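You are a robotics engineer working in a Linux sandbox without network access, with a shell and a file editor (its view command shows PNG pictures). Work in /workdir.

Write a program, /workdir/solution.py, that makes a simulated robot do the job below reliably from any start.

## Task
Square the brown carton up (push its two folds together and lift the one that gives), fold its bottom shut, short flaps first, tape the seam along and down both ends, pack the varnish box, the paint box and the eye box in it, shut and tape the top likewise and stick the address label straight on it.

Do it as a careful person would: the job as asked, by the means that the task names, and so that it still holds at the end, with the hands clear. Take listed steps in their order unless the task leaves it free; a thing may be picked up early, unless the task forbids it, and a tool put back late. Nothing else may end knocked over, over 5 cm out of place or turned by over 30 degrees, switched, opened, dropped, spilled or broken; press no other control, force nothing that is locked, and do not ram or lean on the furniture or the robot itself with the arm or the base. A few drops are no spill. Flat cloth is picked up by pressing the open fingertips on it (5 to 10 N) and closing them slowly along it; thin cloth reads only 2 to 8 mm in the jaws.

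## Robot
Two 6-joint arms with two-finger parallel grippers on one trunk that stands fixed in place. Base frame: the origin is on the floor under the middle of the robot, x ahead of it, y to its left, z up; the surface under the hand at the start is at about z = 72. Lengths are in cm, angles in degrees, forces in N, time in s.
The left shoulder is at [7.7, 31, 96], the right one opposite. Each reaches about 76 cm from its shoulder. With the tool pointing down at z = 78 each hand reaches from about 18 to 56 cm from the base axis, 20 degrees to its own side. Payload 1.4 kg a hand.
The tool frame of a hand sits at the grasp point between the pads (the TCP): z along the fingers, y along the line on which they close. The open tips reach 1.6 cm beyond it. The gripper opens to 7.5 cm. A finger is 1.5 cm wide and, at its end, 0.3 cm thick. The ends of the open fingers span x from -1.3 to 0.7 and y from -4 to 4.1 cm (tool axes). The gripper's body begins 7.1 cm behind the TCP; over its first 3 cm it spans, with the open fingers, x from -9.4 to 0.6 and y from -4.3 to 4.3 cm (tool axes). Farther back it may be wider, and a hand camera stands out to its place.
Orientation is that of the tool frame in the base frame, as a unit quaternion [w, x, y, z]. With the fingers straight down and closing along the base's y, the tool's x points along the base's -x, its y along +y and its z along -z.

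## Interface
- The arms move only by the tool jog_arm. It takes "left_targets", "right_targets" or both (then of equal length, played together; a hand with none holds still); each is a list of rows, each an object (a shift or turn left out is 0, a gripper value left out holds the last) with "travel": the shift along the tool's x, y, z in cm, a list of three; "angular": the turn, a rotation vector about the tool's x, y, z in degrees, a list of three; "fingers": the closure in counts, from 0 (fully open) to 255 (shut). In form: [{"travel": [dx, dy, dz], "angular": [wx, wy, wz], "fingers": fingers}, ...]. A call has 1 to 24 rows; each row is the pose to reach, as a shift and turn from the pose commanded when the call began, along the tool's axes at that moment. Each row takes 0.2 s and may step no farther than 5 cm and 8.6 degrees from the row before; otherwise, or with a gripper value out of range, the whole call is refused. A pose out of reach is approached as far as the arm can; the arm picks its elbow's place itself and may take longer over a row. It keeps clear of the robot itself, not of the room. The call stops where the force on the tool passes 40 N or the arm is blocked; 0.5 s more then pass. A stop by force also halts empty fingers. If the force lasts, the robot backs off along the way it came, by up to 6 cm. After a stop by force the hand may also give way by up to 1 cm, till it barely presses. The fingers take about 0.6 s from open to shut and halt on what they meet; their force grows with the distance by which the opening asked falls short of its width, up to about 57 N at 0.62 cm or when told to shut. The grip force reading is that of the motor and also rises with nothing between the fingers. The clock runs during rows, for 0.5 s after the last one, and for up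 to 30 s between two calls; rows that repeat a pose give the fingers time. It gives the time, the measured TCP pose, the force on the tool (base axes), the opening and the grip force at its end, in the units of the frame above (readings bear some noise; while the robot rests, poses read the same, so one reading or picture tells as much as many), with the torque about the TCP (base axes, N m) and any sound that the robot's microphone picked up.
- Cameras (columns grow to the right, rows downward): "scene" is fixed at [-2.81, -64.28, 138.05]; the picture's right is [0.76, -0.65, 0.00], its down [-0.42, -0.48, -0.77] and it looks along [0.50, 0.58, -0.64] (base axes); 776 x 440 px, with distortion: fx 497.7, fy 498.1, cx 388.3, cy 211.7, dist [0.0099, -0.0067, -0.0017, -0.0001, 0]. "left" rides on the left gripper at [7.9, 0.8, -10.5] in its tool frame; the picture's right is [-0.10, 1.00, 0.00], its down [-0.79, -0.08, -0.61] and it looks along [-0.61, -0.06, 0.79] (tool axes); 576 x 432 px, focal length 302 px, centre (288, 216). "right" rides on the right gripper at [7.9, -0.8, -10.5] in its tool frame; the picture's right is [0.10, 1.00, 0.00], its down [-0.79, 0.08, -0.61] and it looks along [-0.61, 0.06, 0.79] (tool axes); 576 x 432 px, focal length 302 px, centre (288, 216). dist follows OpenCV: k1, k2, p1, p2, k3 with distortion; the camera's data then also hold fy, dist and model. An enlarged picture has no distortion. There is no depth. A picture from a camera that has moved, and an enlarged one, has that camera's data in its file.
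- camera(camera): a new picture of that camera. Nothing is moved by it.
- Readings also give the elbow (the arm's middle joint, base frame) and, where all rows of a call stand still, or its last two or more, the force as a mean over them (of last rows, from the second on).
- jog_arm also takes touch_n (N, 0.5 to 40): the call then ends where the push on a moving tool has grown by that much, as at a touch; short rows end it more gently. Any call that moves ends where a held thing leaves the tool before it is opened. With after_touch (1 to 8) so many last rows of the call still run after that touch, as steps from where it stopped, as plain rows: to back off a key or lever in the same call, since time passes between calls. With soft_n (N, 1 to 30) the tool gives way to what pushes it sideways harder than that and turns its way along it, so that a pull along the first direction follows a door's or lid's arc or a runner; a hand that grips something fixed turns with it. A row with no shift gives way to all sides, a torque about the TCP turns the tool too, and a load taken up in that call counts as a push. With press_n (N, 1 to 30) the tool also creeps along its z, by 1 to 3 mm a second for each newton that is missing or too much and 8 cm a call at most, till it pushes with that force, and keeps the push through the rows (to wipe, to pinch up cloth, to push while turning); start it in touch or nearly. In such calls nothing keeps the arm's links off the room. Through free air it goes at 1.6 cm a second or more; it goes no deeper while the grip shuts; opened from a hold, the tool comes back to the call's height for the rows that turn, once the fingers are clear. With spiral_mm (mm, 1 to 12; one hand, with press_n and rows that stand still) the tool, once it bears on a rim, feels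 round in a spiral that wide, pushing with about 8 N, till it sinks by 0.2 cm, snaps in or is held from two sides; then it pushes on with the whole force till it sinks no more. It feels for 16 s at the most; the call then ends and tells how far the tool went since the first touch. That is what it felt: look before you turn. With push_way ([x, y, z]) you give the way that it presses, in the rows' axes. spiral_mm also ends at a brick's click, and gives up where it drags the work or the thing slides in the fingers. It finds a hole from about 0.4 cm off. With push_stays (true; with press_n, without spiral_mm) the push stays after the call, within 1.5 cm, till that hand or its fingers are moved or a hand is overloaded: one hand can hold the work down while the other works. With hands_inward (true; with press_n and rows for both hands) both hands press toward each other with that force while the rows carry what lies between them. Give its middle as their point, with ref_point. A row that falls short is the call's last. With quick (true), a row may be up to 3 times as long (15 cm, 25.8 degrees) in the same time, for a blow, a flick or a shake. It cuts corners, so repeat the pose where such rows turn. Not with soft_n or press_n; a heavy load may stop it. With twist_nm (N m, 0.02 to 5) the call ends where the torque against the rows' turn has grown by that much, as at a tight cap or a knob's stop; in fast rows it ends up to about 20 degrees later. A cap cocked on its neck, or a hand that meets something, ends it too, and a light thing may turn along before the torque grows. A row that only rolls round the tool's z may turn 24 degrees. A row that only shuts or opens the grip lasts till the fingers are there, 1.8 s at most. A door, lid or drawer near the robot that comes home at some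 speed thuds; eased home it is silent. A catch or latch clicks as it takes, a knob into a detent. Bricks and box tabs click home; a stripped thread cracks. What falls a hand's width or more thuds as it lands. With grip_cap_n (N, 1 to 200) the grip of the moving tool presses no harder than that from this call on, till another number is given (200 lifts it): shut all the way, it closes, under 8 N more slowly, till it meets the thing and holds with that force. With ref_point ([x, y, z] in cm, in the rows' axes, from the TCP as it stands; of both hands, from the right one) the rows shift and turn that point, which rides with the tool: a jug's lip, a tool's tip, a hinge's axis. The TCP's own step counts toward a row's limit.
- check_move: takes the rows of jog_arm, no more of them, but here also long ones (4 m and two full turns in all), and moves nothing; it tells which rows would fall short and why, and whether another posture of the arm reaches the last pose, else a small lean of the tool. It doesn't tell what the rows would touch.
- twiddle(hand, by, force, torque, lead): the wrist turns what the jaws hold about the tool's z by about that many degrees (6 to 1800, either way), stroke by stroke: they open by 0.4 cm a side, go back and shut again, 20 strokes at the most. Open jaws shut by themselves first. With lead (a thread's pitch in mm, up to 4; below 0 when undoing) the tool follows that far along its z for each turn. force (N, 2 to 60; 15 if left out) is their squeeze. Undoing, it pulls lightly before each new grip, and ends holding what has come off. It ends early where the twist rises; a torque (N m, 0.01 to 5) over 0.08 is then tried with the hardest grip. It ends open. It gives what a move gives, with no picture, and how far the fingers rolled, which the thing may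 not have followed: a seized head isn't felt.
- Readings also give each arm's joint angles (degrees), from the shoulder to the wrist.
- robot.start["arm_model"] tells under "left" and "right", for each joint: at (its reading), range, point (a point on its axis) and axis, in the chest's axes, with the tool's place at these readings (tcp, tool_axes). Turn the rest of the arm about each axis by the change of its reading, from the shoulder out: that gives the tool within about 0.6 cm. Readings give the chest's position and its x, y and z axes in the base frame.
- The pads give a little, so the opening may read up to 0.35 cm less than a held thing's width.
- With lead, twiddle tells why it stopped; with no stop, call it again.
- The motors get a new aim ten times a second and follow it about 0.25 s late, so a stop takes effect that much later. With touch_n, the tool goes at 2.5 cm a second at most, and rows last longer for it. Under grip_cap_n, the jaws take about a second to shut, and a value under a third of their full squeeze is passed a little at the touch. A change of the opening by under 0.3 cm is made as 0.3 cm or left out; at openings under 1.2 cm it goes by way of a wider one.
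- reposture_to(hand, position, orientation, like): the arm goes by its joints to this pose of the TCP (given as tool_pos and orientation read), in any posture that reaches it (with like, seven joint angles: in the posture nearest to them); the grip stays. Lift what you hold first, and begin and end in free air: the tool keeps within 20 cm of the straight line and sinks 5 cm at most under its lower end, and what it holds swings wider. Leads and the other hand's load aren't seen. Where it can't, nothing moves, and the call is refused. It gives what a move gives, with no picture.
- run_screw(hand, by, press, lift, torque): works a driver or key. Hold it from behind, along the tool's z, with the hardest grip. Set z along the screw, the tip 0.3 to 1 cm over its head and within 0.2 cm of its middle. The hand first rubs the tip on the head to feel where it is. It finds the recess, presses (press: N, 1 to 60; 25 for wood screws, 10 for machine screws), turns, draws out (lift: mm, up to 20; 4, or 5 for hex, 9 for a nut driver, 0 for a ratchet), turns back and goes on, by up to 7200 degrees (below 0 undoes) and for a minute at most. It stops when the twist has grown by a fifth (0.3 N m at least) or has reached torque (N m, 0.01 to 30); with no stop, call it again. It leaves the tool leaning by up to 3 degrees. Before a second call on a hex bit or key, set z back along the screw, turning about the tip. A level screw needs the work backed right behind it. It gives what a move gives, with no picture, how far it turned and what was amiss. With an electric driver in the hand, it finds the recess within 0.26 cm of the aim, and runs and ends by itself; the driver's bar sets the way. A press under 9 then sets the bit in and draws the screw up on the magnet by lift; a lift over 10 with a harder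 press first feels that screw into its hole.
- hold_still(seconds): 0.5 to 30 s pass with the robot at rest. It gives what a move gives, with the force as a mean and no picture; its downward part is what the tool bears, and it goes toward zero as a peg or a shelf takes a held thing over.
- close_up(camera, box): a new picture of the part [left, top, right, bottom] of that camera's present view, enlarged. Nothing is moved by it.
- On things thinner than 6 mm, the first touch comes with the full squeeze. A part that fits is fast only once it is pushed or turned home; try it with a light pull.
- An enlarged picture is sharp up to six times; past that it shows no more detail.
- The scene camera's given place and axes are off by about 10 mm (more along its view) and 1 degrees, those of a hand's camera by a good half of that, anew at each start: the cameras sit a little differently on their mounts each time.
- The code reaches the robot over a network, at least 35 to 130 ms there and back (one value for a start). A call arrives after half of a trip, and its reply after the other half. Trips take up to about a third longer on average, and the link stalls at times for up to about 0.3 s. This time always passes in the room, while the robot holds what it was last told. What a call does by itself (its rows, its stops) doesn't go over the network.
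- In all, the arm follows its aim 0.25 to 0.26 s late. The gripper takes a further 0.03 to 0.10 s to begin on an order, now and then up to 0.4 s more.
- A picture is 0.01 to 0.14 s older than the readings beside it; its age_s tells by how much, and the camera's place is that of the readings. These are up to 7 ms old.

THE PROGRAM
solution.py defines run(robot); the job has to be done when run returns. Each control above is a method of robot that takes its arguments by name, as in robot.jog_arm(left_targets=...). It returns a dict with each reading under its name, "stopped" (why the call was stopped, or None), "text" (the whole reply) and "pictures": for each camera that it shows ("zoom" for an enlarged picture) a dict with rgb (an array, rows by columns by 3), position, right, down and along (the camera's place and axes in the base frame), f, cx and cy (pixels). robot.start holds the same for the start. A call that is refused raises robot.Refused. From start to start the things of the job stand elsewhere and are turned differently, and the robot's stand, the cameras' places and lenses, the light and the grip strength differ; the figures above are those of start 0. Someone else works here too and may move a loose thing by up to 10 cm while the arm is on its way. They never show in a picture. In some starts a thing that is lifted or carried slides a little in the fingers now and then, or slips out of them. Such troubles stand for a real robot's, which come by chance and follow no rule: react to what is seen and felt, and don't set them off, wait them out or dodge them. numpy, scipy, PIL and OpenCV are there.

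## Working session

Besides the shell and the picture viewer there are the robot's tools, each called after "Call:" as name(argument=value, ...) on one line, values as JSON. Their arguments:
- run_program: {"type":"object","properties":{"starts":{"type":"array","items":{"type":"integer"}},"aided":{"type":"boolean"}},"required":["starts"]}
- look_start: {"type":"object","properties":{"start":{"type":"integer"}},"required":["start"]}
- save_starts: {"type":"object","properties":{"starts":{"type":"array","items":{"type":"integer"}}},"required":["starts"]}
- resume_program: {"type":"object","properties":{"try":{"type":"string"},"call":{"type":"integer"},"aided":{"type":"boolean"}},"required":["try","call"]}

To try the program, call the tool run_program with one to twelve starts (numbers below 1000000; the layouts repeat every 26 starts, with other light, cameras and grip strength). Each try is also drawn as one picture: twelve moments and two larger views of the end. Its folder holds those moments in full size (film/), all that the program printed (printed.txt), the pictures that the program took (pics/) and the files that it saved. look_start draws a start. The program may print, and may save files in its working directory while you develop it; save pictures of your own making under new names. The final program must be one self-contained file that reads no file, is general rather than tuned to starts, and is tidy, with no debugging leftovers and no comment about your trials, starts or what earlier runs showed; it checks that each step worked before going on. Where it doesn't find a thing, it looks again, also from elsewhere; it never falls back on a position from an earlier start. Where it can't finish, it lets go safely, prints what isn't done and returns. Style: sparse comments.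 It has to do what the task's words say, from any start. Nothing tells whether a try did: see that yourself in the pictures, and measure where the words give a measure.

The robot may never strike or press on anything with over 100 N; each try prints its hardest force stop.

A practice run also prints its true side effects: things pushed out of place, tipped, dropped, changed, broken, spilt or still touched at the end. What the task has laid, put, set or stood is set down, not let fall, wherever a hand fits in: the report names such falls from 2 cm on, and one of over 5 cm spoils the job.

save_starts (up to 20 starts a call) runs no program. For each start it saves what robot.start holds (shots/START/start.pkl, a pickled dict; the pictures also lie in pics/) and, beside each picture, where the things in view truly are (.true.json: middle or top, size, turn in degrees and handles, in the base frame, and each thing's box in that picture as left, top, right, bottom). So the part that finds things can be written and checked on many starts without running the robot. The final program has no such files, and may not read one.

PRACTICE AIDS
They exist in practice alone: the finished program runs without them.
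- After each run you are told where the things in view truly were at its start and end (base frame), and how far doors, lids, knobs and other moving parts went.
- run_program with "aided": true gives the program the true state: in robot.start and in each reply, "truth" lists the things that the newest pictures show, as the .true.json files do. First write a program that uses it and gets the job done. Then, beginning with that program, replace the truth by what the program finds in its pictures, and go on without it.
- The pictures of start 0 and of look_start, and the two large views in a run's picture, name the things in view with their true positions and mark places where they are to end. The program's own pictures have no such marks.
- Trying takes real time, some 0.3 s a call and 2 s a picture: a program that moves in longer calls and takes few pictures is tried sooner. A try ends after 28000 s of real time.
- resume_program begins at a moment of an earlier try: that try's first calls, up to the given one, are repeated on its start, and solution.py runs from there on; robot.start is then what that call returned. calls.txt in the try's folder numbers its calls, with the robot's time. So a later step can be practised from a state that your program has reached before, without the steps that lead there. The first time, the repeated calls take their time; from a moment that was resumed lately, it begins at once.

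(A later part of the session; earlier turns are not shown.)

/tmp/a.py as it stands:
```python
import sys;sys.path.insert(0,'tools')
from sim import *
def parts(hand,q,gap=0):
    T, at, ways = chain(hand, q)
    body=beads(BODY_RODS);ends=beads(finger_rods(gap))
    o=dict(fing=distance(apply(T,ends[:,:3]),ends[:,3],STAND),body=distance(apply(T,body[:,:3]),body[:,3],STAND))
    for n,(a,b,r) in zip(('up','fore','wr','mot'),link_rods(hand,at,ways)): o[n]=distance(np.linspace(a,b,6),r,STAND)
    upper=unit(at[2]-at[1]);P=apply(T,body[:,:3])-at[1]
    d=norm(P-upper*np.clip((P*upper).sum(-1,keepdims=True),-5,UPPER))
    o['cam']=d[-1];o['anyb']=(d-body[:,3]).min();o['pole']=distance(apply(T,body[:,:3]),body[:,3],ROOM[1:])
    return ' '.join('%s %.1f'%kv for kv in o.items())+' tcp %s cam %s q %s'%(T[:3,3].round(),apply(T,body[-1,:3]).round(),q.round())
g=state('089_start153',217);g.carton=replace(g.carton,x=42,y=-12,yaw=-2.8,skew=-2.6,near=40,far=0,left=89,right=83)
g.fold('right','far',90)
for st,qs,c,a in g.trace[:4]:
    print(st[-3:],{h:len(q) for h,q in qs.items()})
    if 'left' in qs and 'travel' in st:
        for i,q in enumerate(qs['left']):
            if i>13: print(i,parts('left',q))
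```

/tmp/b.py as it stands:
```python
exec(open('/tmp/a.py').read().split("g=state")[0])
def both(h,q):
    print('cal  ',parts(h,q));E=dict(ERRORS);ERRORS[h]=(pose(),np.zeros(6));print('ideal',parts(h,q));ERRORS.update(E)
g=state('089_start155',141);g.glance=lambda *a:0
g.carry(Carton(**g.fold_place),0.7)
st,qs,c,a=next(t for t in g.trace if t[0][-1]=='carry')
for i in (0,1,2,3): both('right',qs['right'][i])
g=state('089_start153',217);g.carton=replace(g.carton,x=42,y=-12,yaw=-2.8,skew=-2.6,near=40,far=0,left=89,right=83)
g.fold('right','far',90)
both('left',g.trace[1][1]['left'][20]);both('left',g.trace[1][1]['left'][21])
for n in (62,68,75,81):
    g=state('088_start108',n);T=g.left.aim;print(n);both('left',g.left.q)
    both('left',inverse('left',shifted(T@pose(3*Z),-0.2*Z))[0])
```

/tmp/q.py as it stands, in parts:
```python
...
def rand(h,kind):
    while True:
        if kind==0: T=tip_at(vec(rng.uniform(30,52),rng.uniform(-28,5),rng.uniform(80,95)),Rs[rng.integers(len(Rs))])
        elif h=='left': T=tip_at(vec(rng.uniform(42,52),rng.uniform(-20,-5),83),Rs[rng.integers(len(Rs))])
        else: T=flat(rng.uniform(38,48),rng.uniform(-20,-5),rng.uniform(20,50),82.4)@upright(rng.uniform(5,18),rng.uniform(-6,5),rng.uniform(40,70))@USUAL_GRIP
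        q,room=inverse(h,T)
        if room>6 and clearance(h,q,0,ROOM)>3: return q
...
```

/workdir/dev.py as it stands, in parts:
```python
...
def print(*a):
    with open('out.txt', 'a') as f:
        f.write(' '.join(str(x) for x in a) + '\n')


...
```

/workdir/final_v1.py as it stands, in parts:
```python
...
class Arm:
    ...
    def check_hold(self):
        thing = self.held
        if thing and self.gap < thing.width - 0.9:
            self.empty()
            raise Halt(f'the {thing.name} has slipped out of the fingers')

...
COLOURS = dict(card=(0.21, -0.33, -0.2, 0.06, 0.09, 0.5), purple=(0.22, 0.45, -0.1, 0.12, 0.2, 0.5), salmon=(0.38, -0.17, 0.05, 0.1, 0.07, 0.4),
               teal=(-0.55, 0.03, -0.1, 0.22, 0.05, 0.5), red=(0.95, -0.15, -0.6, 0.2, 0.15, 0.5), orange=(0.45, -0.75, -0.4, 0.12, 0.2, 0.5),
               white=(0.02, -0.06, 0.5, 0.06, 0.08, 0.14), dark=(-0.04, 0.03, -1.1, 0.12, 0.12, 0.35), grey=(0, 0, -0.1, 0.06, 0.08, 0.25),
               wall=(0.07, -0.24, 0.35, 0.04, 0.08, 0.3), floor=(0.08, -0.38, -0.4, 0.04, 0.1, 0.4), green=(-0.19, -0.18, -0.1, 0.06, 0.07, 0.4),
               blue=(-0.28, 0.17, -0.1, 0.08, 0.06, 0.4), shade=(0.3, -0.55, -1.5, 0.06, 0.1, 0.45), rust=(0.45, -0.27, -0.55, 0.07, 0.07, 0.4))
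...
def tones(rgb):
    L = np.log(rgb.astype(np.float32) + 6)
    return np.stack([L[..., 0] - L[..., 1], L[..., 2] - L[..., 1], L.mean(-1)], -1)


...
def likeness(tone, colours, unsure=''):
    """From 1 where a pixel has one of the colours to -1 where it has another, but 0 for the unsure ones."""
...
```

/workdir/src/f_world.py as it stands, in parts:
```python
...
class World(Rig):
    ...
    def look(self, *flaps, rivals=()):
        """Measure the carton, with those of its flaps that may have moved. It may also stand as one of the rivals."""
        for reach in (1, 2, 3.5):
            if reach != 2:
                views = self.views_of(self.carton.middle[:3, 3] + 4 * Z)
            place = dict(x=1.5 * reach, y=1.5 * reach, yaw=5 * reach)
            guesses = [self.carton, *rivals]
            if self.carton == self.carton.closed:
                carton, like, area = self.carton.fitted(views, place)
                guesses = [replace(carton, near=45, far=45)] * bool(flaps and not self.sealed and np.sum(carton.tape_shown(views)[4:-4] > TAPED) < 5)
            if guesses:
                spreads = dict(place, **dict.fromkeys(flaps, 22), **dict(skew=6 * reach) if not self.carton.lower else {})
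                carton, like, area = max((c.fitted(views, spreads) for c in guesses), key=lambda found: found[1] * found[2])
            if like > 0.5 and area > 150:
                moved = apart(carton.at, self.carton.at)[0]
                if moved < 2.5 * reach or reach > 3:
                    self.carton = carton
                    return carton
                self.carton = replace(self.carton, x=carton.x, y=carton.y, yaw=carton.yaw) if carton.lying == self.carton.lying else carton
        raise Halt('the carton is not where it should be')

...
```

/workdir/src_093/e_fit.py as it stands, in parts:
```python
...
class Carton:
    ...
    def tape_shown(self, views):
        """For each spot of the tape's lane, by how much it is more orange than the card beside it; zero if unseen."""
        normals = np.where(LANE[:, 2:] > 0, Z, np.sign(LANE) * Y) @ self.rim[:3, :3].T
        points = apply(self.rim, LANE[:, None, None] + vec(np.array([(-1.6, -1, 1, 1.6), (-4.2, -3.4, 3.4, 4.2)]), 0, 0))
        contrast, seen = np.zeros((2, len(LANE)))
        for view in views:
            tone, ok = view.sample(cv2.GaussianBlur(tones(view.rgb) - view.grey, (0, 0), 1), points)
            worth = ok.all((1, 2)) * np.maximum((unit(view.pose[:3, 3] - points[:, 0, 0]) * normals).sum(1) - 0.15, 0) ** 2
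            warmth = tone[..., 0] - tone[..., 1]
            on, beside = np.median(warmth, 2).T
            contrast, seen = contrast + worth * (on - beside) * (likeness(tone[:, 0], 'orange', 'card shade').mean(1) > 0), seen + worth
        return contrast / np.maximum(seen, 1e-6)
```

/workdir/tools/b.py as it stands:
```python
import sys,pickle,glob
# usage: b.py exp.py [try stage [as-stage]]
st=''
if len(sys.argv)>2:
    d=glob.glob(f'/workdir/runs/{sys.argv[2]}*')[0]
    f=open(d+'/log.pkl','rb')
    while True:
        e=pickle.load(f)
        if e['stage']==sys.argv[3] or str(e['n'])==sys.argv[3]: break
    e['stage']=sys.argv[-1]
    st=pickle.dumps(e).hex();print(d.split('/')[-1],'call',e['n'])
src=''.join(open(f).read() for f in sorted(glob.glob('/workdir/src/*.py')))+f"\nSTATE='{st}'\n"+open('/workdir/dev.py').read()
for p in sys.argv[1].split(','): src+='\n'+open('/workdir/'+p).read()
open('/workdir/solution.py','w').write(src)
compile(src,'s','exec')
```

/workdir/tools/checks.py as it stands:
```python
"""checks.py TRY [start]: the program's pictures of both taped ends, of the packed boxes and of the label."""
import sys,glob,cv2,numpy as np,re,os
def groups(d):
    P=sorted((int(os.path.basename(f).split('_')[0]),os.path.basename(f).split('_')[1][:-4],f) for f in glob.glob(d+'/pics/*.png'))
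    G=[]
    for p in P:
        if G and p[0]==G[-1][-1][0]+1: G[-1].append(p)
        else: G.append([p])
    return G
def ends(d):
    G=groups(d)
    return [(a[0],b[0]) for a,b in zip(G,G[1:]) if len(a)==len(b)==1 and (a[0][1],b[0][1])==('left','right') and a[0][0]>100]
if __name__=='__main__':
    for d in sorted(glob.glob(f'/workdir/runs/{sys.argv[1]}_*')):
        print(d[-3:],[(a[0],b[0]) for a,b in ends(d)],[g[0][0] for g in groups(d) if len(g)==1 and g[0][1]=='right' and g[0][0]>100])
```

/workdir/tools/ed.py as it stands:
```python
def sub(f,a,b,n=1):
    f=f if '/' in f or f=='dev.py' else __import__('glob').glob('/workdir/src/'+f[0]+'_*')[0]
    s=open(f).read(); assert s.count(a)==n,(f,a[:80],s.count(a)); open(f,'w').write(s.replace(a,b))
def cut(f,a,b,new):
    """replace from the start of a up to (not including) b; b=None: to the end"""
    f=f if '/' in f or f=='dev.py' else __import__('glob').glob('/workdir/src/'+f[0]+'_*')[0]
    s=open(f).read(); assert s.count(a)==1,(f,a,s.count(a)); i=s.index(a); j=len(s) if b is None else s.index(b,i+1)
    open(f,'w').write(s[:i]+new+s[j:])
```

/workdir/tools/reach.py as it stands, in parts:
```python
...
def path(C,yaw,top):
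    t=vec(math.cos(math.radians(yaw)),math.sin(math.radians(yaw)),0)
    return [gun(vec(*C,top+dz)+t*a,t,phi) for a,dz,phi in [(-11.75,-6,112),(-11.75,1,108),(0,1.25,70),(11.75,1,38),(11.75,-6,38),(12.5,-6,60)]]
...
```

View /tmp/m.png

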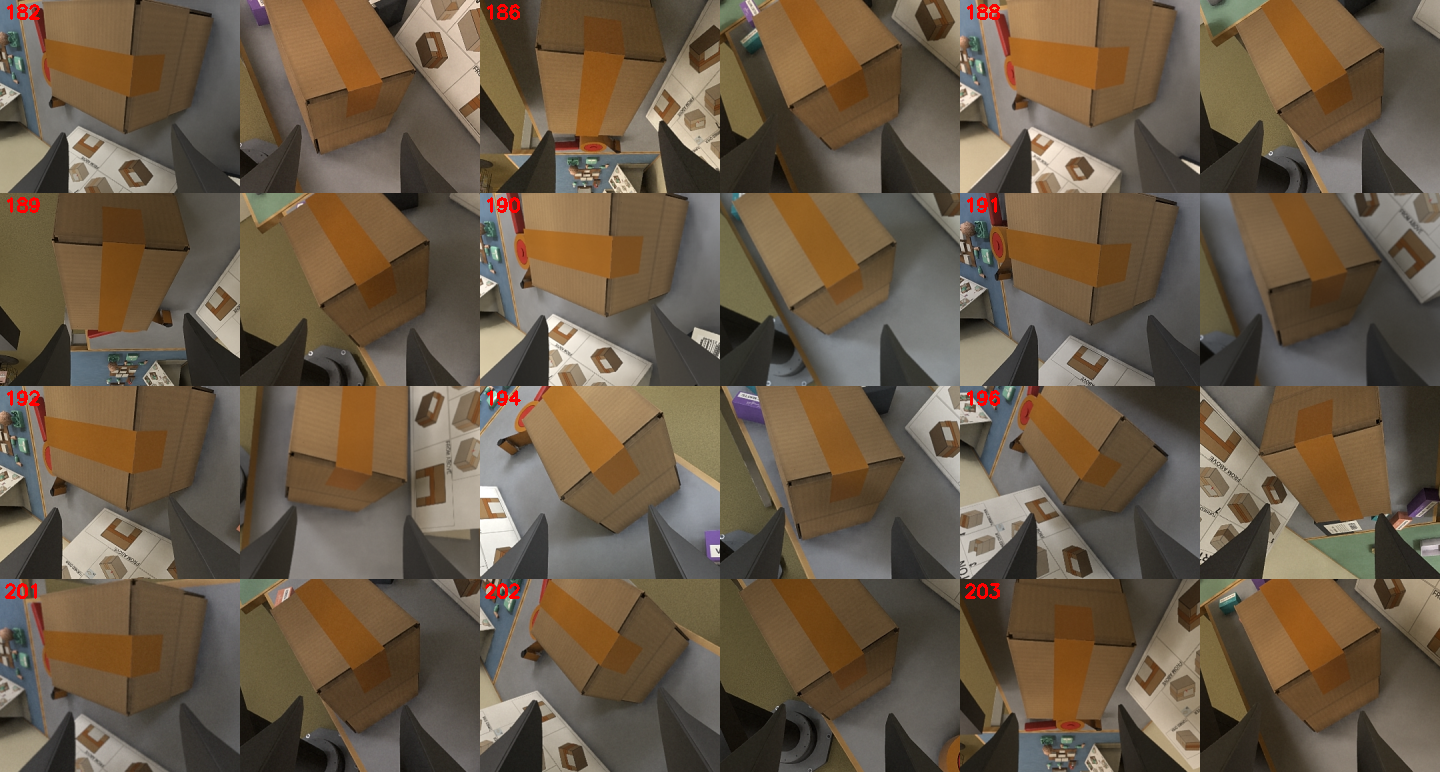

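View /tmp/m2.png

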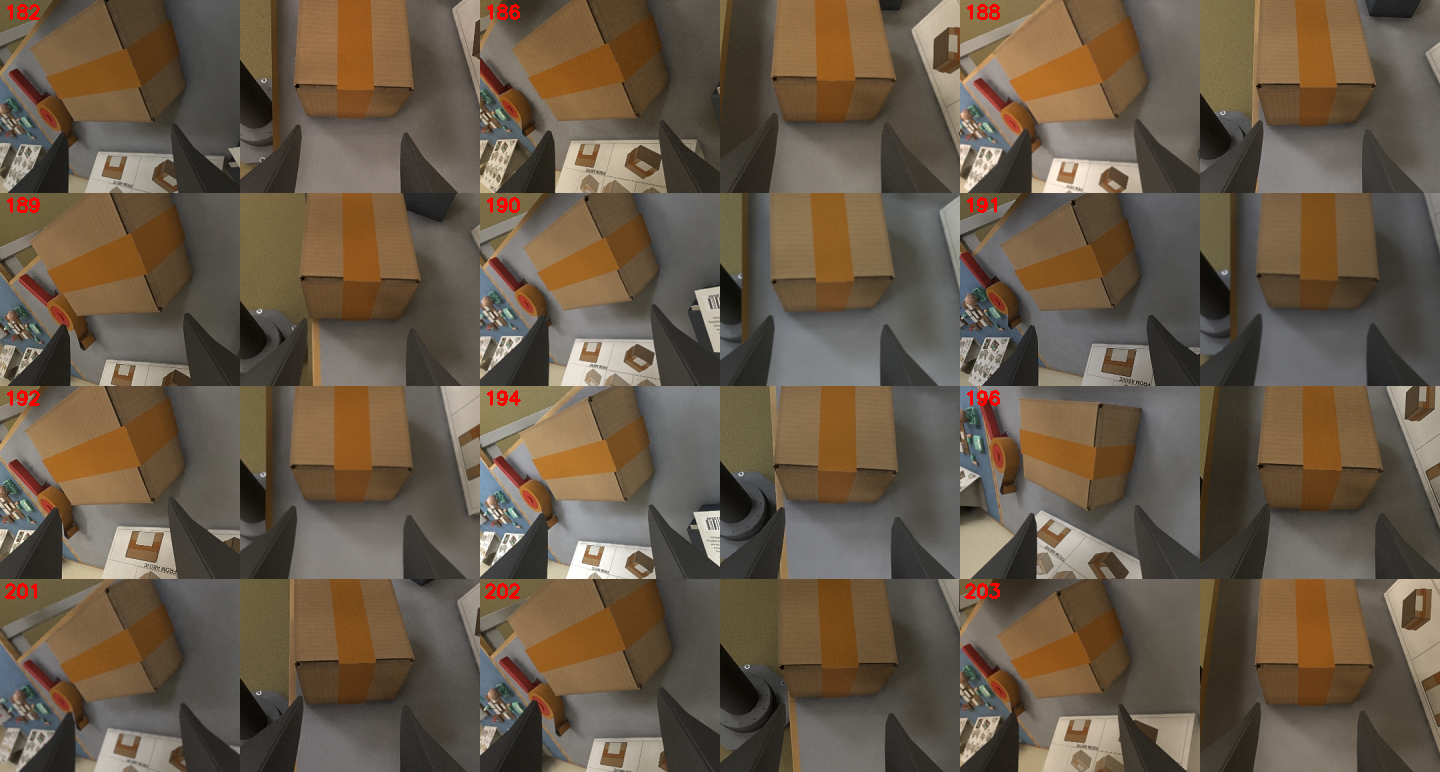

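```bash
cd /workdir && cat runs/094_start202/pics/814_left.json | head -c 600; echo; cat > /tmp/v.py <<'EOF'
import sys,json;sys.path.insert(0,'/workdir')
from final_v1 import *
d='/workdir/runs/094_start202/pics/'
im=cv2.imread(d+'817_right.png')[...,::-1];T=tones(cv2.GaussianBlur(im,(0,0),1))
grey=np.median(T[230:300,250:330].reshape(-1,3),0);print('grey',grey)
for v in (100,141,147,153,160):
    t=T[v,270:305:8]-grey
    print(v,t.mean(0).round(2),likeness(t,'orange','card shade').round(2),[min(COLOURS,key=lambda n:(((p-COLOURS[n][:3])/COLOURS[n][3:])**2).sum()) for p in t])
# camera pose from the carton's corners in the left picture
K=np.array([[302,0,287.5],[0,302,215.5],[0,0,1.]])
P=np.array([(7.7,10.7,0),(7.7,10.7,-10.3),(7.7,-10.7,0),(-7.7,-10.7,0),(2.4,10.7,0),(-2.4,10.7,0)],float)
px=np.array([(352,160),(401,104),(226,175),(151,62),(326,103),(303,39)],float)
ok,r,t=cv2.solvePnP(P,px,K,None,flags=cv2.SOLVEPNP_SQPNP)
print(np.abs(cv2.projectPoints(P,r,t,K,None)[0][:,0]-px).max())
print(cv2.projectPoints(np.array([(x,10.9,z) for z in (-2,-3,-4.) for x in (-4.2,-1.6)]),r,t,K,None)[0][:,0].round())
EOF
python3 /tmp/v.py; grep -n "" runs/094_start202/calls.txt | sed -n '1057,1124p' | awk '{print $2"/"$4}' | tr '\n' ' '; ls runs/094_start202/pics | grep png | awk -F_ '$1>1057' | sort -n | tr '\n' ' '; grep -i "stop" runs/094_start186/calls.txt
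```

```text
{"position": [36.84, 12.88, 101.96], "right": [0.4703, 0.6443, -0.6031], "down": [0.7977, -0.0181, 0.6027], "along": [0.3775, -0.7646, -0.5224], "f": 301.7, "cx": 288.0, "cy": 216.0, "age_s": 0.028}
grey [ 0.0259757  -0.03571796  4.735788  ]
100 [ 0.44 -0.97 -0.61] [1. 1. 1. 1. 1.] ['orange', 'orange', 'orange', 'orange', 'orange']
141 [ 0.42 -0.65 -0.74] [1. 1. 1. 1. 1.] ['orange', 'orange', 'orange', 'orange', 'orange']
147 [ 0.41 -0.65 -0.72] [1. 1. 1. 1. 1.] ['orange', 'orange', 'orange', 'orange', 'orange']
153 [ 0.41 -0.61 -0.69] [1. 1. 1. 1. 1.] ['orange', 'orange', 'orange', 'orange', 'orange']
160 [ 0.41 -0.67 -0.69] [1. 1. 1. 1. 1.] ['orange', 'orange', 'orange', 'orange', 'orange']
2.0474212735769584
[[308.   1.]
 [323.  39.]
 [316.  -3.]
 [330.  34.]
 [323.  -7.]
 [337.  30.]]
2035.1/jog_arm 2036.5/jog_arm 2037.3/jog_arm 2040.2/jog_arm 2041.0/jog_arm 2042.4/jog_arm 2043.2/jog_arm 2046.1/jog_arm 2047.5/jog_arm 2048.9/jog_arm 2053.1/jog_arm 2053.2/camera 2053.3/camera 2054.9/jog_arm 2057.9/jog_arm 2060.0/jog_arm 2061.8/jog_arm 2062.7/jog_arm 2064.5/jog_arm 2065.3/jog_arm 2067.2/jog_arm 2071.0/jog_arm 2074.5/jog_arm 2078.2/jog_arm 2083.5/jog_arm 2083.6/camera 2083.7/camera 2083.9/camera 2086.4/jog_arm 2087.3/jog_arm 2087.4/camera 2087.5/camera 2087.6/camera 2089.4/jog_arm 2091.5/jog_arm 2092.4/jog_arm 2094.2/jog_arm 2098.0/jog_arm 2103.0/jog_arm 2106.8/jog_arm 2112.1/jog_arm 2112.2/camera 2112.3/camera 2112.5/camera 2113.5/camera 2119.2/jog_arm 2121.0/jog_arm 2121.1/camera 2126.0/jog_arm 2126.1/camera 2126.3/camera 2127.8/jog_arm 2130.8/jog_arm 2133.1/jog_arm 2135.1/jog_arm 2138.9/jog_arm 2142.2/jog_arm 2143.6/jog_arm 2145.0/jog_arm 2146.5/jog_arm 2146.6/camera 2146.7/camera 2148.1/jog_arm 2150.0/jog_arm 2150.8/jog_arm 2152.8/jog_arm 2155.9/jog_arm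 2160.4/jog_arm 1061_left.png 1062_scene.png 1071_right.png 1072_scene.png 1090_right.png 1091_scene.png 1108_right.png 1109_scene.png 1122_left.png 1123_right.png 1124_scene.png 1127_left.png 1128_right.png 1129_scene.png 1138_left.png 1139_right.png 1140_scene.png 1141_scene.png 1144_left.png 1146_right.png 1147_scene.png 1157_right.png 1158_scene.png 
```

```bash
cd /workdir && cat >> tools/checks.py <<'EOF'
    def tile(ims,cols,f):
        ims+=[ims[0]*0]*(-len(ims)%cols);cv2.imwrite(f,np.concatenate([np.concatenate(ims[i:i+cols],1) for i in range(0,len(ims),cols)]))
    def tag(im,d): cv2.putText(im,d.split('start')[-1],(4,18),0,.6,(0,0,255),2);return im
    D=sorted(glob.glob(f'/workdir/runs/{sys.argv[1]}_*'));A,B=[],[]
    for d in D:
        E,G=ends(d),groups(d)
        if len(E)<2: continue
        lone=[g[0] for g in G if len(g)==1 and g[0][1]=='right' and g[0][0]>100 and g[0] not in [e[1] for e in E]]
        if not lone: continue
        before=[e for e in E if e[0][0]<lone[-1][0]][-1]
        A.append(tag(np.concatenate([cv2.resize(cv2.imread(p[2])[:290,110:470],(200,161),interpolation=cv2.INTER_AREA) for p in (*before,*E[-1])],1),d))
        lab=[g[0] for g in G if [p[1] for p in g]==['right','scene'] and g[0][0]>E[-1][1][0]]
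        lab=lab[1] if len(lab)>1 else lone[-1]
        im=(255*(cv2.imread(lone[-1][2])/255.)**0.7).astype(np.uint8)
        B.append(tag(np.concatenate([cv2.resize(i[:330,90:490],(240,198),interpolation=cv2.INTER_AREA) for i in (im,cv2.imread(lab[2]))],1),d))
    tile(A,2,'/tmp/m.png');tile(B,3,'/tmp/m2.png')
EOF
python3 tools/checks.py 094 >/dev/null
```

```text
(no output)
```

View /tmp/m2.png

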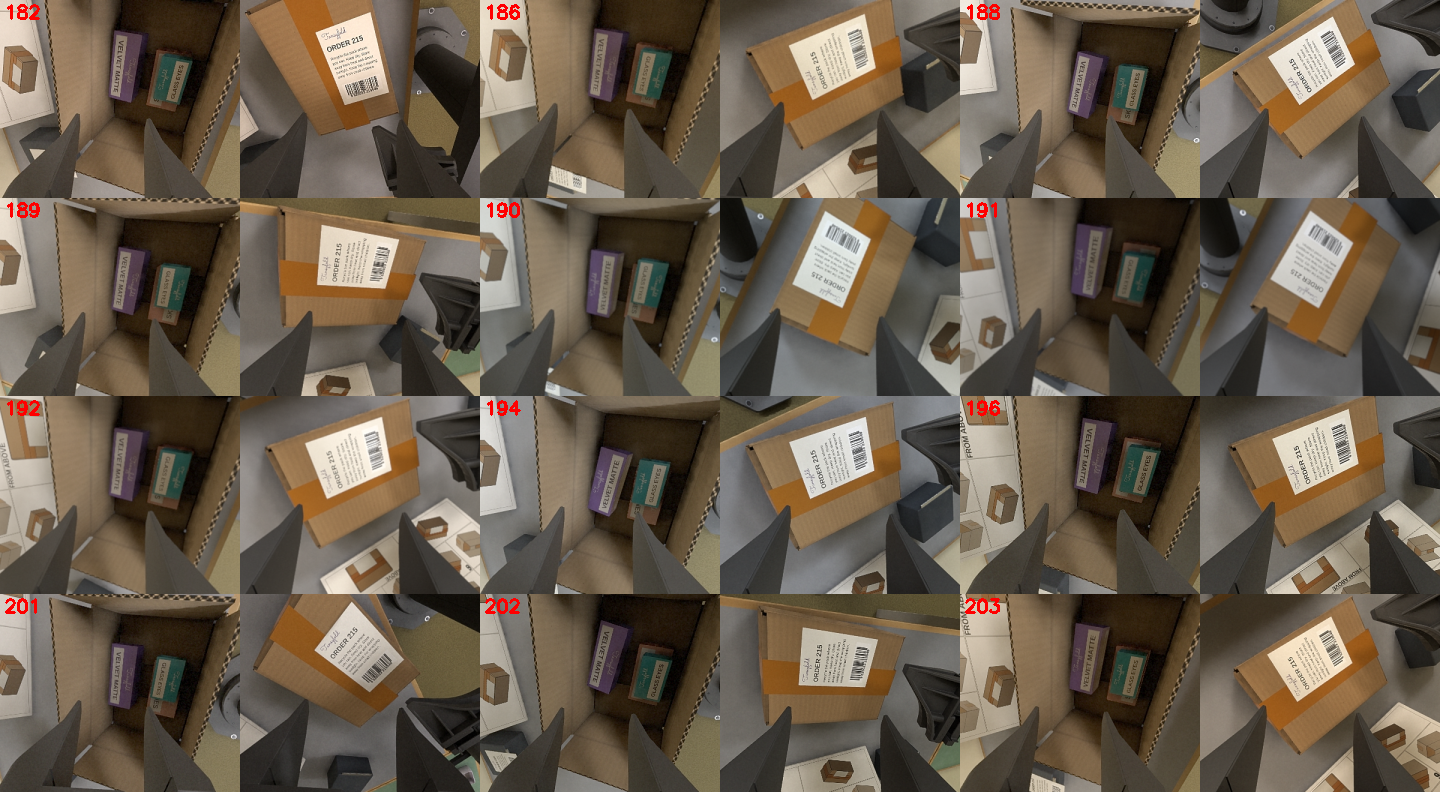

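```bash
cd /workdir; grep "slipped" runs/0[789]*/out.txt | sed 's/runs.//; s/.out.txt:TROUBLE//; s/has slipped out of the fingers//' | cut -c1-150; echo; cat runs/09[3]*/out.txt runs/089*/out.txt | grep "TROUBLE" | grep -v slipped | cut -c1-160; grep -h "STOP" runs/089*/out.txt runs/093*/out.txt | cut -c1-220
```

```text
078_start43 459 the tape gun  ['go', 'travel', 'travel', 'follow', 'check_hold']
078_start54 515 the paint box  ['go', 'travel', 'travel', 'follow', 'check_hold']
079_start85 474 the paint box  ['shift', 'pick', 'line', 'follow', 'check_hold']
079_start95 76 the paint box  ['shift', 'pick', 'line', 'follow', 'check_hold']
079_start95 348 the tape gun  ['go', 'travel', 'travel', 'follow', 'check_hold']
088_start110 561 the eye box  ['shift', 'pick', 'line', 'follow', 'check_hold']
088_start123 777 the tape gun  ['lay_tape', 'travel', 'travel', 'follow', 'check_hold']
088_start125 415 the varnish box  ['shift', 'pick', 'line', 'follow', 'check_hold']
089_start146 440 the paint box  ['pack_box', 'pick', 'line', 'follow', 'check_hold']
089_start154 539 the paint box  ['go', 'travel', 'travel', 'follow', 'check_hold']
093_start161 313 the tape gun  ['lay_tape', 'pick', 'line', 'follow', 'check_hold']
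093_start167 316 the tape gun  ['lay_tape', 'pick', 'line', 'follow', 'check_hold']
093_start172 337 the tape gun  ['lay_tape', 'pick', 'line', 'follow', 'check_hold']
093_start172 562 the varnish box  ['shift', 'pick', 'line', 'follow', 'check_hold']

TROUBLE 727 the carton has been moved ['_run_code', '<module>', 'label', 'lay_label', 'glance']
TROUBLE 744 the carton has been moved ['_run_code', '<module>', 'label', 'lay_label', 'glance']
TROUBLE 761 the carton has been moved ['_run_code', '<module>', 'label', 'lay_label', 'glance']
TROUBLE 778 the carton has been moved ['_run_code', '<module>', 'label', 'lay_label', 'glance']
TROUBLE 148 the flat carton has been moved ['_run_module_as_main', '_run_code', '<module>', 'square_up', 'open_flat']
TROUBLE 418 the roller does not get over the end ['seal', 'tape', 'lay_tape', 'stroke', 'stroke']
TROUBLE 451 the left hand cannot reach its work ['<module>', 'seal', 'shut', 'carry', 'choose']
TROUBLE 466 the left hand cannot reach its work ['recover', 'look', 'views_of', 'gaze', 'choose']
TROUBLE 476 the left hand cannot reach its work ['recover', 'look', 'views_of', 'gaze', 'choose']
TROUBLE 509 the paint box cannot be picked up ['_run_code', '<module>', 'pack', 'pack_box', 'pick']
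TROUBLE 570 the paint box cannot be picked up ['_run_code', '<module>', 'pack', 'pack_box', 'pick']
TROUBLE 602 the right hand cannot reach its work ['pack_box', 'pick', 'line', 'follow', 'command']
TROUBLE 220 the left hand was stopped on its way ['shut', 'fold', 'bring', 'travel', 'travel']
TROUBLE 241 the left hand was stopped on its way ['shut', 'fold', 'bring', 'travel', 'travel']
TROUBLE 773 the tape gun was stopped ['tape', 'lay_tape', 'stroke', 'stroke', 'roll']
STOP 82 stopped in row 6 (left hand): the force on the tool passed its limit at 40 N (the readings are from after the stop); the commanded ['square_up', 'f', 'open_flat', 'line']
STOP 461 row 1 (row 1: joint 4 at its end (1 is at the shoulder); short by 0.8 cm and 1.0 degrees) ['bring', 'travel', 'travel', 'line']
STOP 468 row 1 (row 1: joint 4 at its end (1 is at the shoulder); short by 0.6 cm and 1.0 degrees) ['recover', 'let_go', 'withdraw', 'line']
STOP 440 stopped in row 5 (right hand): the held thing left the tool; the commanded pose is now the measured one ['pack_box', 'f', 'pick', 'line']
STOP 220 row 21 (row 21: the arm would meet the robot's body; short by 1.4 cm and 8.0 degrees) ['fold', 'bring', 'travel', 'travel']
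STOP 241 row 21 (row 21: the arm would meet the robot's body; short by 1.0 cm and 5.0 degrees) ['fold', 'bring', 'travel', 'travel']
STOP 539 stopped in row 9 (right hand): the held thing left the tool; the commanded pose is now the measured one ['pack_box', 'go', 'travel', 'travel']
STOP 709 row 1 (row 1: the arm would meet the other arm; short by 1.6 cm and 1.0 degrees) ['f', 'fold', 'push_flap', 'line']
STOP 710 row 1 (row 1: the arm would meet the other arm; short by 0.8 cm and 1.0 degrees) ['f', 'fold', 'push_flap', 'line']
STOP 711 row 1 (row 1: the arm would meet the other arm; short by 2.3 cm and 4.0 degrees) ['f', 'fold', 'push_flap', 'line']
STOP 712 row 1 (row 1: the arm would meet the other arm; short by 2.3 cm and 3.0 degrees) ['f', 'fold', 'push_flap', 'line']
STOP 773 stopped in row 4 (left hand): the held thing left the tool; the commanded pose is now the measured one ['stroke', 'stroke', 'roll', 'line']
STOP 91 row 1 (row 1: the arm would meet the robot's body; short by 0.7 cm and 1.0 degrees) ['square_up', 'f', 'slide', 'line']
STOP 92 row 1 (row 1: the arm would meet the robot's body; short by 1.8 cm and 4.0 degrees) ['square_up', 'f', 'slide', 'line']
STOP 93 row 1 (row 1: the arm would meet the robot's body; short by 0.9 cm and 2.0 degrees) ['square_up', 'f', 'slide', 'line']
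STOP 144 row 2 (row 2: the arm would meet the robot's body; short by 0.9 cm and 0.0 degrees) ['attempt', 'stand_square', 'f', 'carry']
STOP 145 row 1 (row 1: the arm would meet the robot's body; short by 1.3 cm and 4.0 degrees) ['stand_square', 'f', 'carry', 'line']
STOP 146 row 1 (row 1: the arm would meet the robot's body; short by 1.2 cm and 5.0 degrees) ['stand_square', 'f', 'carry', 'line']
STOP 259 row 1 (row 1: the arm would meet the other arm; short by 1.6 cm and 2.0 degrees) ['f', 'fold', 'push_flap', 'line']
STOP 313 stopped in row 7 (right hand): the held thing left the tool; the commanded pose is now the measured one ['lay_tape', 'f', 'pick', 'line']
STOP 260 row 1 (row 1: the arm would meet the other arm; short by 0.8 cm and 0.0 degrees) ['f', 'fold', 'push_flap', 'line']
STOP 261 row 1 (row 1: the arm would meet the other arm; short by 2.5 cm and 4.0 degrees) ['f', 'fold', 'push_flap', 'line']
STOP 262 row 1 (row 1: the arm would meet the other arm; short by 2.2 cm and 3.0 degrees) ['f', 'fold', 'push_flap', 'line']
STOP 263 row 1 (row 1: the arm would meet the other arm; short by 3.2 cm and 4.0 degrees) ['f', 'fold', 'push_flap', 'line']
STOP 264 row 1 (row 1: the arm would meet the other arm; short by 2.5 cm and 3.0 degrees) ['f', 'fold', 'push_flap', 'line']
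STOP 265 row 1 (row 1: the arm would meet the other arm; short by 2.5 cm and 4.0 degrees) ['f', 'fold', 'push_flap', 'line']
STOP 316 stopped in row 6 (right hand): the held thing left the tool; the commanded pose is now the measured one ['lay_tape', 'f', 'pick', 'line']
STOP 741 stopped in row 5 (left hand): the held thing left the tool; the commanded pose is now the measured one ['attempt', 'label', 'peel_label', 'line']
STOP 337 stopped in row 7 (right hand): the held thing left the tool; the commanded pose is now the measured one ['lay_tape', 'f', 'pick', 'line']
STOP 562 stopped in row 6 (left hand): the held thing left the tool; the commanded pose is now the measured one ['shift', 'f', 'pick', 'line']
STOP 259 row 1 (row 1: the arm would meet the other arm; short by 0.9 cm and 1.0 degrees) ['f', 'fold', 'push_flap', 'line']
STOP 260 row 1 (row 1: the arm would meet the other arm; short by 1.8 cm and 3.0 degrees) ['f', 'fold', 'push_flap', 'line']
STOP 261 row 1 (row 1: the arm would meet the other arm; short by 1.3 cm and 2.0 degrees) ['f', 'fold', 'push_flap', 'line']
STOP 262 row 1 (row 1: the arm would meet the other arm; short by 2.0 cm and 3.0 degrees) ['f', 'fold', 'push_flap', 'line']
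STOP 263 row 1 (row 1: the arm would meet the other arm; short by 2.1 cm and 3.0 degrees) ['f', 'fold', 'push_flap', 'line']
STOP 264 row 1 (row 1: the arm would meet the other arm; short by 2.2 cm and 3.0 degrees) ['f', 'fold', 'push_flap', 'line']
STOP 265 row 1 (row 1: the arm would meet the other arm; short by 2.3 cm and 3.0 degrees) ['f', 'fold', 'push_flap', 'line']
STOP 266 row 1 (row 1: the arm would meet the other arm; short by 2.5 cm and 4.0 degrees) ['f', 'fold', 'push_flap', 'line']
STOP 304 row 1 (row 1: the arm would meet the other arm; short by 0.3 cm and 1.0 degrees) ['f', 'fold', 'push_flap', 'line']
STOP 305 row 1 (row 1: the arm would meet the other arm; short by 1.7 cm and 4.0 degrees) ['f', 'fold', 'push_flap', 'line']
STOP 306 row 1 (row 1: the arm would meet the other arm; short by 1.6 cm and 3.0 degrees) ['f', 'fold', 'push_flap', 'line']
```

```bash
cd /workdir && f=$(grep -l "STOP 741" runs/093*/out.txt); echo $f; grep -A22 "== label" $f | cut -c1-170; d=$(dirname $f); ls $d/pics | grep png | awk -F_ '$1>730' | sort -n | tr '\n' ' '; for r in 088_start123 079_start95 078_start43; do echo; echo $r; grep -A7 "tape gun has slipped" runs/$r/out.txt | cut -c1-150; done
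```

```text
runs/093_start169/out.txt
== label call 733 t 1359.3
737 seen label feeder True [397.86   0.61] err 0.3 0.1 yaw -0.1
STOP 741 stopped in row 5 (left hand): the held thing left the tool; the commanded pose is now the measured one ['attempt', 'label', 'peel_label', 'line']
  label [ 0.58  0.57  0.26 15.17] 109.00022447280884 0.5706693074183906
747 SEEN (39.3 -13.8) yaw -4.5 skew 0.0 n90 f90 l90 r90 like 0.47/346 | TRUE (39.6 -13.9 z77.2) yaw -4.1 skew -0.1 up 1.00 Tb=90 Tf=90 Tl=90 Tr=90
  label [-0.16 -0.01 -1.02  0.  ] 152.00134774436614 0.7478077265447299
   rub [-4.6  2.4  0. ] [-2.59  3.34  0.25]
   rub [-4.6  0.   0. ] [-3.14  2.38  0.28]
   rub [4.6 0.  0. ] [3.91 0.87 0.27]
   rub [ 4.6 -2.4  0. ] [ 4.05 -0.3   0.37]
   rub [-4.6 -2.4  0. ] [-3.02 -1.51  0.31]
== gun call 781 t 1436.8
781 > pick right tape gun
784 seen tape gun True [157.37   0.7 ] err -0.3 -0.2 yaw -0.1
789 > release right [ 59.8 -52.4]
795 seen tape gun True [118.91   0.74] err -0.2 -0.6 yaw -0.9
== clear call 795 t 1460.2
== end call 801 t 1474.2
747_left.png 748_right.png 749_scene.png 752_left.png 753_right.png 754_scene.png 763_left.png 764_right.png 765_scene.png 768_left.png 771_right.png 774_left.png 775_scene.png 784_right.png 785_scene.png 803_right.png 804_scene.png 821_right.png 822_scene.png 832_right.png 833_scene.png 
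088_start123
TROUBLE 777 the tape gun has slipped out of the fingers ['lay_tape', 'travel', 'travel', 'follow', 'check_hold']
788 SEEN (45.8 -18.8) yaw 42.6 skew 0.0 n41 f45 l95 r98 like 0.88/1116 | TRUE (46.1 -18.9 z77.2) yaw 42.5 skew -0.3 up 1.00 Br=90 Tb=39 Tf=43 Tl=86 Tr
788 > search tape gun
792 seen tape gun True [257.41   0.45] err -0.2 -0.5 yaw 10.1
797 SEEN (45.8 -18.9) yaw 42.7 skew 0.0 n43 f45 l93 r92 like 0.88/1107 | TRUE (46.1 -18.9 z77.2) yaw 42.5 skew -0.3 up 1.00 Br=90 Tb=39 Tf=43 Tl=86 Tr
797 > carry (39.5 -14.0) yaw 3.0 skew 0.0 n43 f45 l93 r92
802 SEEN (46.0 -19.0) yaw 42.2 skew 0.0 n43 f45 l93 r92 like 0.81/581 | TRUE (46.1 -18.9 z77.2) yaw 42.5 skew -0.3 up 1.00 Bb=90 Bf=90 Br=90 Tb=39 Tf=
813 SEEN (39.1 -13.9) yaw 1.1 skew 0.0 n40 f44 l86 r85 like 0.85/1138 | TRUE (39.5 -13.9 z77.2) yaw 1.5 skew -0.3 up 1.00 Br=90 Tb=39 Tf=43 Tl=86 Tr=8

079_start95
TROUBLE 348 the tape gun has slipped out of the fingers ['go', 'travel', 'travel', 'follow', 'check_hold']
359 SEEN (42.9 -18.6) yaw 43.1 skew -0.0 n90 f90 l90 r90 like 0.70/1028 | TRUE (43.1 -18.8 z84.6) yaw 42.7 skew -0.4 up -1.00 Bb=90 Bf=90 Bl=90 Br=90
359 > search tape gun
363 seen tape gun True [193.69   0.41] err -0.3 -0.6 yaw 4.7
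363 > carry (39.5 -17.0) yaw -3.0 skew -0.0 n90 f90 l90 r90
368 SEEN (42.6 -18.7) yaw 42.1 skew -0.0 n90 f90 l90 r90 like 0.77/639 | TRUE (43.0 -18.8 z84.6) yaw 42.6 skew -0.4 up -1.00 Bb=90 Bf=90 Bl=90 Br=90
380 SEEN (39.2 -16.9) yaw -3.8 skew -0.0 n90 f90 l90 r90 like 0.75/1131 | TRUE (39.3 -16.9 z84.6) yaw -4.1 skew -0.4 up -1.00 Bb=90 Bf=90 Bl=90 Br=90
387 bare []

078_start43
TROUBLE 459 the tape gun has slipped out of the fingers ['go', 'travel', 'travel', 'follow', 'check_hold']
470 SEEN (45.1 -20.9) yaw 45.4 skew 0.2 n60 f65 l81 r75 like 0.73/1064 | TRUE (44.9 -20.5 z84.6) yaw 45.6 skew -0.3 up -1.00 Bb=90 Bf=90 Bl=90 Br=90
470 SEEN (45.1 -20.9) yaw 45.5 skew 0.2 n60 f65 l80 r75 like 0.73/1058 | TRUE (44.9 -20.5 z84.6) yaw 45.6 skew -0.3 up -1.00 Bb=90 Bf=90 Bl=90 Br=90
470 > search tape gun
474 seen tape gun False [44.67  0.48] 
477 seen tape gun True [234.61   0.52] err 0.1 -0.2 yaw -1.7
482 SEEN (45.0 -20.8) yaw 45.6 skew -1.4 n24 f73 l72 r78 like 0.73/1063 | TRUE (44.9 -20.5 z84.6) yaw 45.6 skew -0.3 up -1.00 Bb=90 Bf=90 Bl=90 Br=90
482 > carry (39.5 -16.0) yaw 0.0 skew -1.4 n24 f73 l72 r78
```

```bash
cd /workdir && cat > /tmp/e2.py <<'EOF'
from ed import *
sub('e', "worth = ok.all((1, 2)) * np.maximum(", "worth = (ok.sum(2) > 1).all(1) * np.maximum(")
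sub('e', """            warmth = tone[..., 0] - tone[..., 1]
            on, beside = np.median(warmth, 2).T
            contrast, seen = contrast + worth * (on - beside) * (likeness(tone[:, 0], 'orange', 'card shade').mean(1) > 0), seen + worth
""", """            on, beside = np.ma.median(np.ma.array(tone[..., 0] - tone[..., 1], mask=~ok), 2).filled(0).T
            orange = (likeness(tone[:, 0], 'orange', 'card shade') * ok[:, 0]).sum(1) > 0
            contrast, seen = contrast + worth * (on - beside) * orange, seen + worth
""")
sub('f', "if like > 0.5 and area > 150:", "if like > (0.3 if carton == carton.closed else 0.5) and area > 150:")
EOF
PYTHONPATH=tools python3 /tmp/e2.py && python3 tools/b.py exp/full.py && python3 -c "
import numpy as np
a=np.ma.median(np.ma.array(np.random.rand(3,2,4),mask=np.random.rand(3,2,4)>.3),2).filled(0).T;print(a.shape,type(a))"
```

```text
(2, 3) <class 'numpy.ndarray'>
```

Call:
run_program(starts=[186,202], aided=true)

```text
start 186: the program ran to its end; ended at 1626 s after 862 calls; force stops 0; side effects: none; picture: runs/095_start186/film.png
truly, at the start (base frame, cm): brown carton middle [38.8, -14.5, 72.2], turned -90.0 degrees; varnish box middle [31.3, 28.8, 74.1], turned 90.0 degrees; brown carton inside top [34.3, -14.5, 79.8], turned -90.0 degrees; paint box middle [27.0, 3.2, 73.6], turned -145.0 degrees; eye box middle [27.3, 19.8, 73.4], turned -170.0 degrees; address label middle [50.3, 12.0, 79.5], turned -90.0 degrees; brown carton left wall middle [38.8, -11.5, 72.8], turned to 2.0 degrees (shut 90.0, open 0.0); brown carton left bottom flap middle [30.3, -11.5, 72.8], turned to 0.0 degrees (shut 90.0, open 0.0); brown carton front bottom flap middle [29.9, -14.5, 72.2], turned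 to 0.0 degrees (shut 90.0, open 0.0); brown carton left top flap middle [47.3, -11.5, 72.8], turned to 0.0 degrees (shut 90.0, open 0.0); brown carton front top flap middle [47.7, -14.5, 72.2], turned to 0.0 degrees (shut 90.0, open 0.0); brown carton back wall middle [38.8, -29.5, 73.1], turned to 178.0 degrees (shut 90.0, open 0.0); brown carton back bottom flap middle [29.9, -29.5, 73.1], turned to 0.0 degrees (shut 90.0, open 0.0); brown carton back top flap middle [47.7, -29.5, 73.1], turned to 0.0 degrees (shut 90.0, open 0.0); brown carton right wall middle [38.8, -32.5, 72.4], turned to 2.0 degrees (shut 90.0, open 0.0); brown carton right bottom flap middle [30.3, -32.5, 72.4], turned to -0.0 degrees (shut 90.0, open 0.0)
truly, at the end (base frame, cm): brown carton middle [46.2, -12.9, 77.2], turned -101.0 degrees; address label middle [36.0, -11.0, 82.5], turned 170.0 degrees; gift tray middle [20.3, 60.0, 73.7], turned -90.0 degrees; brown carton right top flap middle [37.3, -18.1, 81.9], turned to 89.9 degrees (shut 90.0, open 0.0); brown carton right wall middle [36.6, -21.9, 77.2], turned to 89.9 degrees (shut 90.0, open 0.0); red tape gun middle [40.4, -54.6, 74.9], turned 10.0 degrees; brown carton front top flap middle [42.5, -12.2, 82.3], turned to 90.2 degrees (shut 90.0, open 0.0)
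truly, parts that move: brown carton left wall turns from 90 (shut) to 0 (open) degrees: 2 at the start, 2 to 135 on the way, 89.9 at the end; brown carton left bottom flap turns from 90 (shut) to 0 (open) degrees: 0 at the start, 0 to 113 on the way, 89.7 at the end; brown carton front bottom flap turns from 90 (shut) to 0 (open) degrees: 0 at the start, -0.9 to 90.3 on the way, 90 at the end; brown carton left top flap turns from 90 (shut) to 0 (open) degrees: 0 at the start, -1 to 106.3 on the way, 89.9 at the end; brown carton front top flap turns from 90 (shut) to 0 (open) degrees: 0 at the start, -2.1 to 90.3 on the way, 90.2 at the end; brown carton back wall turns from 90 (shut) to 0 (open) degrees: 178 at the start, 45 to 178 on the way, 90.1 at the end; brown carton back bottom flap turns from 90 (shut) to 0 (open) degrees: 0 at the start, -0.8 to 90.3 on the way, 90 at the end; brown carton back top flap turns from 90 (shut) to 0 (open) degrees: 0 at the start, -0.6 to 90.3 on the way, 90.2 at the end

start 202: the program ran to its end; ended at 1613 s after 848 calls; force stops 0; side effects: none; picture: runs/095_start202/film.png
truly, at the start (base frame, cm): brown carton middle [42.6, -10.4, 72.2], turned -77.0 degrees; varnish box middle [39.9, 21.1, 74.1], turned -48.0 degrees; brown carton inside top [38.2, -11.4, 79.8], turned -77.0 degrees; paint box middle [59.2, 30.7, 73.6], turned -127.0 degrees; eye box middle [49.0, 9.4, 73.4], turned -17.0 degrees; address label middle [67.5, 13.2, 79.5], turned -78.0 degrees; brown carton left bottom flap middle [33.6, -9.4, 72.8], turned to 0.0 degrees (shut 90.0, open 0.0); brown carton front bottom flap middle [33.9, -12.4, 72.2], turned to 0.0 degrees (shut 90.0, open 0.0); brown carton back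 bottom flap middle [37.3, -27.0, 73.1], turned to 0.0 degrees (shut 90.0, open 0.0); brown carton left wall middle [41.9, -7.4, 72.8], turned to 2.0 degrees (shut 90.0, open 0.0); brown carton right bottom flap middle [38.4, -29.8, 72.4], turned to -0.0 degrees (shut 90.0, open 0.0); brown carton back wall middle [46.0, -25.0, 73.1], turned to 178.0 degrees (shut 90.0, open 0.0); brown carton right wall middle [46.7, -27.9, 72.4], turned to 2.0 degrees (shut 90.0, open 0.0); brown carton left top flap middle [50.2, -5.5, 72.8], turned to 0.0 degrees (shut 90.0, open 0.0); brown carton front top flap middle [51.2, -8.4, 72.2], turned to 0.0 degrees (shut 90.0, open 0.0); brown carton back top flap middle [54.6, -23.0, 73.1], turned to 0.0 degrees (shut 90.0, open 0.0)
truly, at the end (base frame, cm): brown carton middle [44.8, -15.0, 77.2], turned -98.0 degrees; address label middle [34.0, -13.7, 82.5], turned 173.0 degrees; brown carton right top flap middle [36.2, -20.7, 81.9], turned to 89.9 degrees (shut 90.0, open 0.0); brown carton right wall middle [35.6, -24.4, 77.2], turned to 89.9 degrees (shut 90.0, open 0.0); brown carton back top flap middle [33.4, -13.3, 82.3], turned to 90.2 degrees (shut 90.0, open 0.0); brown carton front top flap middle [41.0, -14.4, 82.3], turned to 90.3 degrees (shut 90.0, open 0.0); gift tray middle [30.3, 65.0, 73.7], turned -90.0 degrees
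truly, parts that move: brown carton left bottom flap turns from 90 (shut) to 0 (open) degrees: 0 at the start, 0 to 120.1 on the way, 89.7 at the end; brown carton front bottom flap turns from 90 (shut) to 0 (open) degrees: 0 at the start, -2 to 90.3 on the way, 90 at the end; brown carton back bottom flap turns from 90 (shut) to 0 (open) degrees: 0 at the start, -1 to 90.3 on the way, 90 at the end; brown carton left wall turns from 90 (shut) to 0 (open) degrees: 2 at the start, 2 to 135 on the way, 89.9 at the end; brown carton right bottom flap turns from 90 (shut) to 0 (open) degrees: -0 at the start, -0 to 106.3 on the way, 89.7 at the end; brown carton back wall turns from 90 (shut) to 0 (open) degrees: 178 at the start, 45 to 178 on the way, 90.1 at the end; brown carton right wall turns from 90 (shut) to 0 (open) degrees: 2 at the start, 2 to 135 on the way, 89.9 at the end; brown carton left top flap turns from 90 (shut) to 0 (open) degrees: 0 at the start, -1.5 to 108.2 on the way, 89.9 at the end
```

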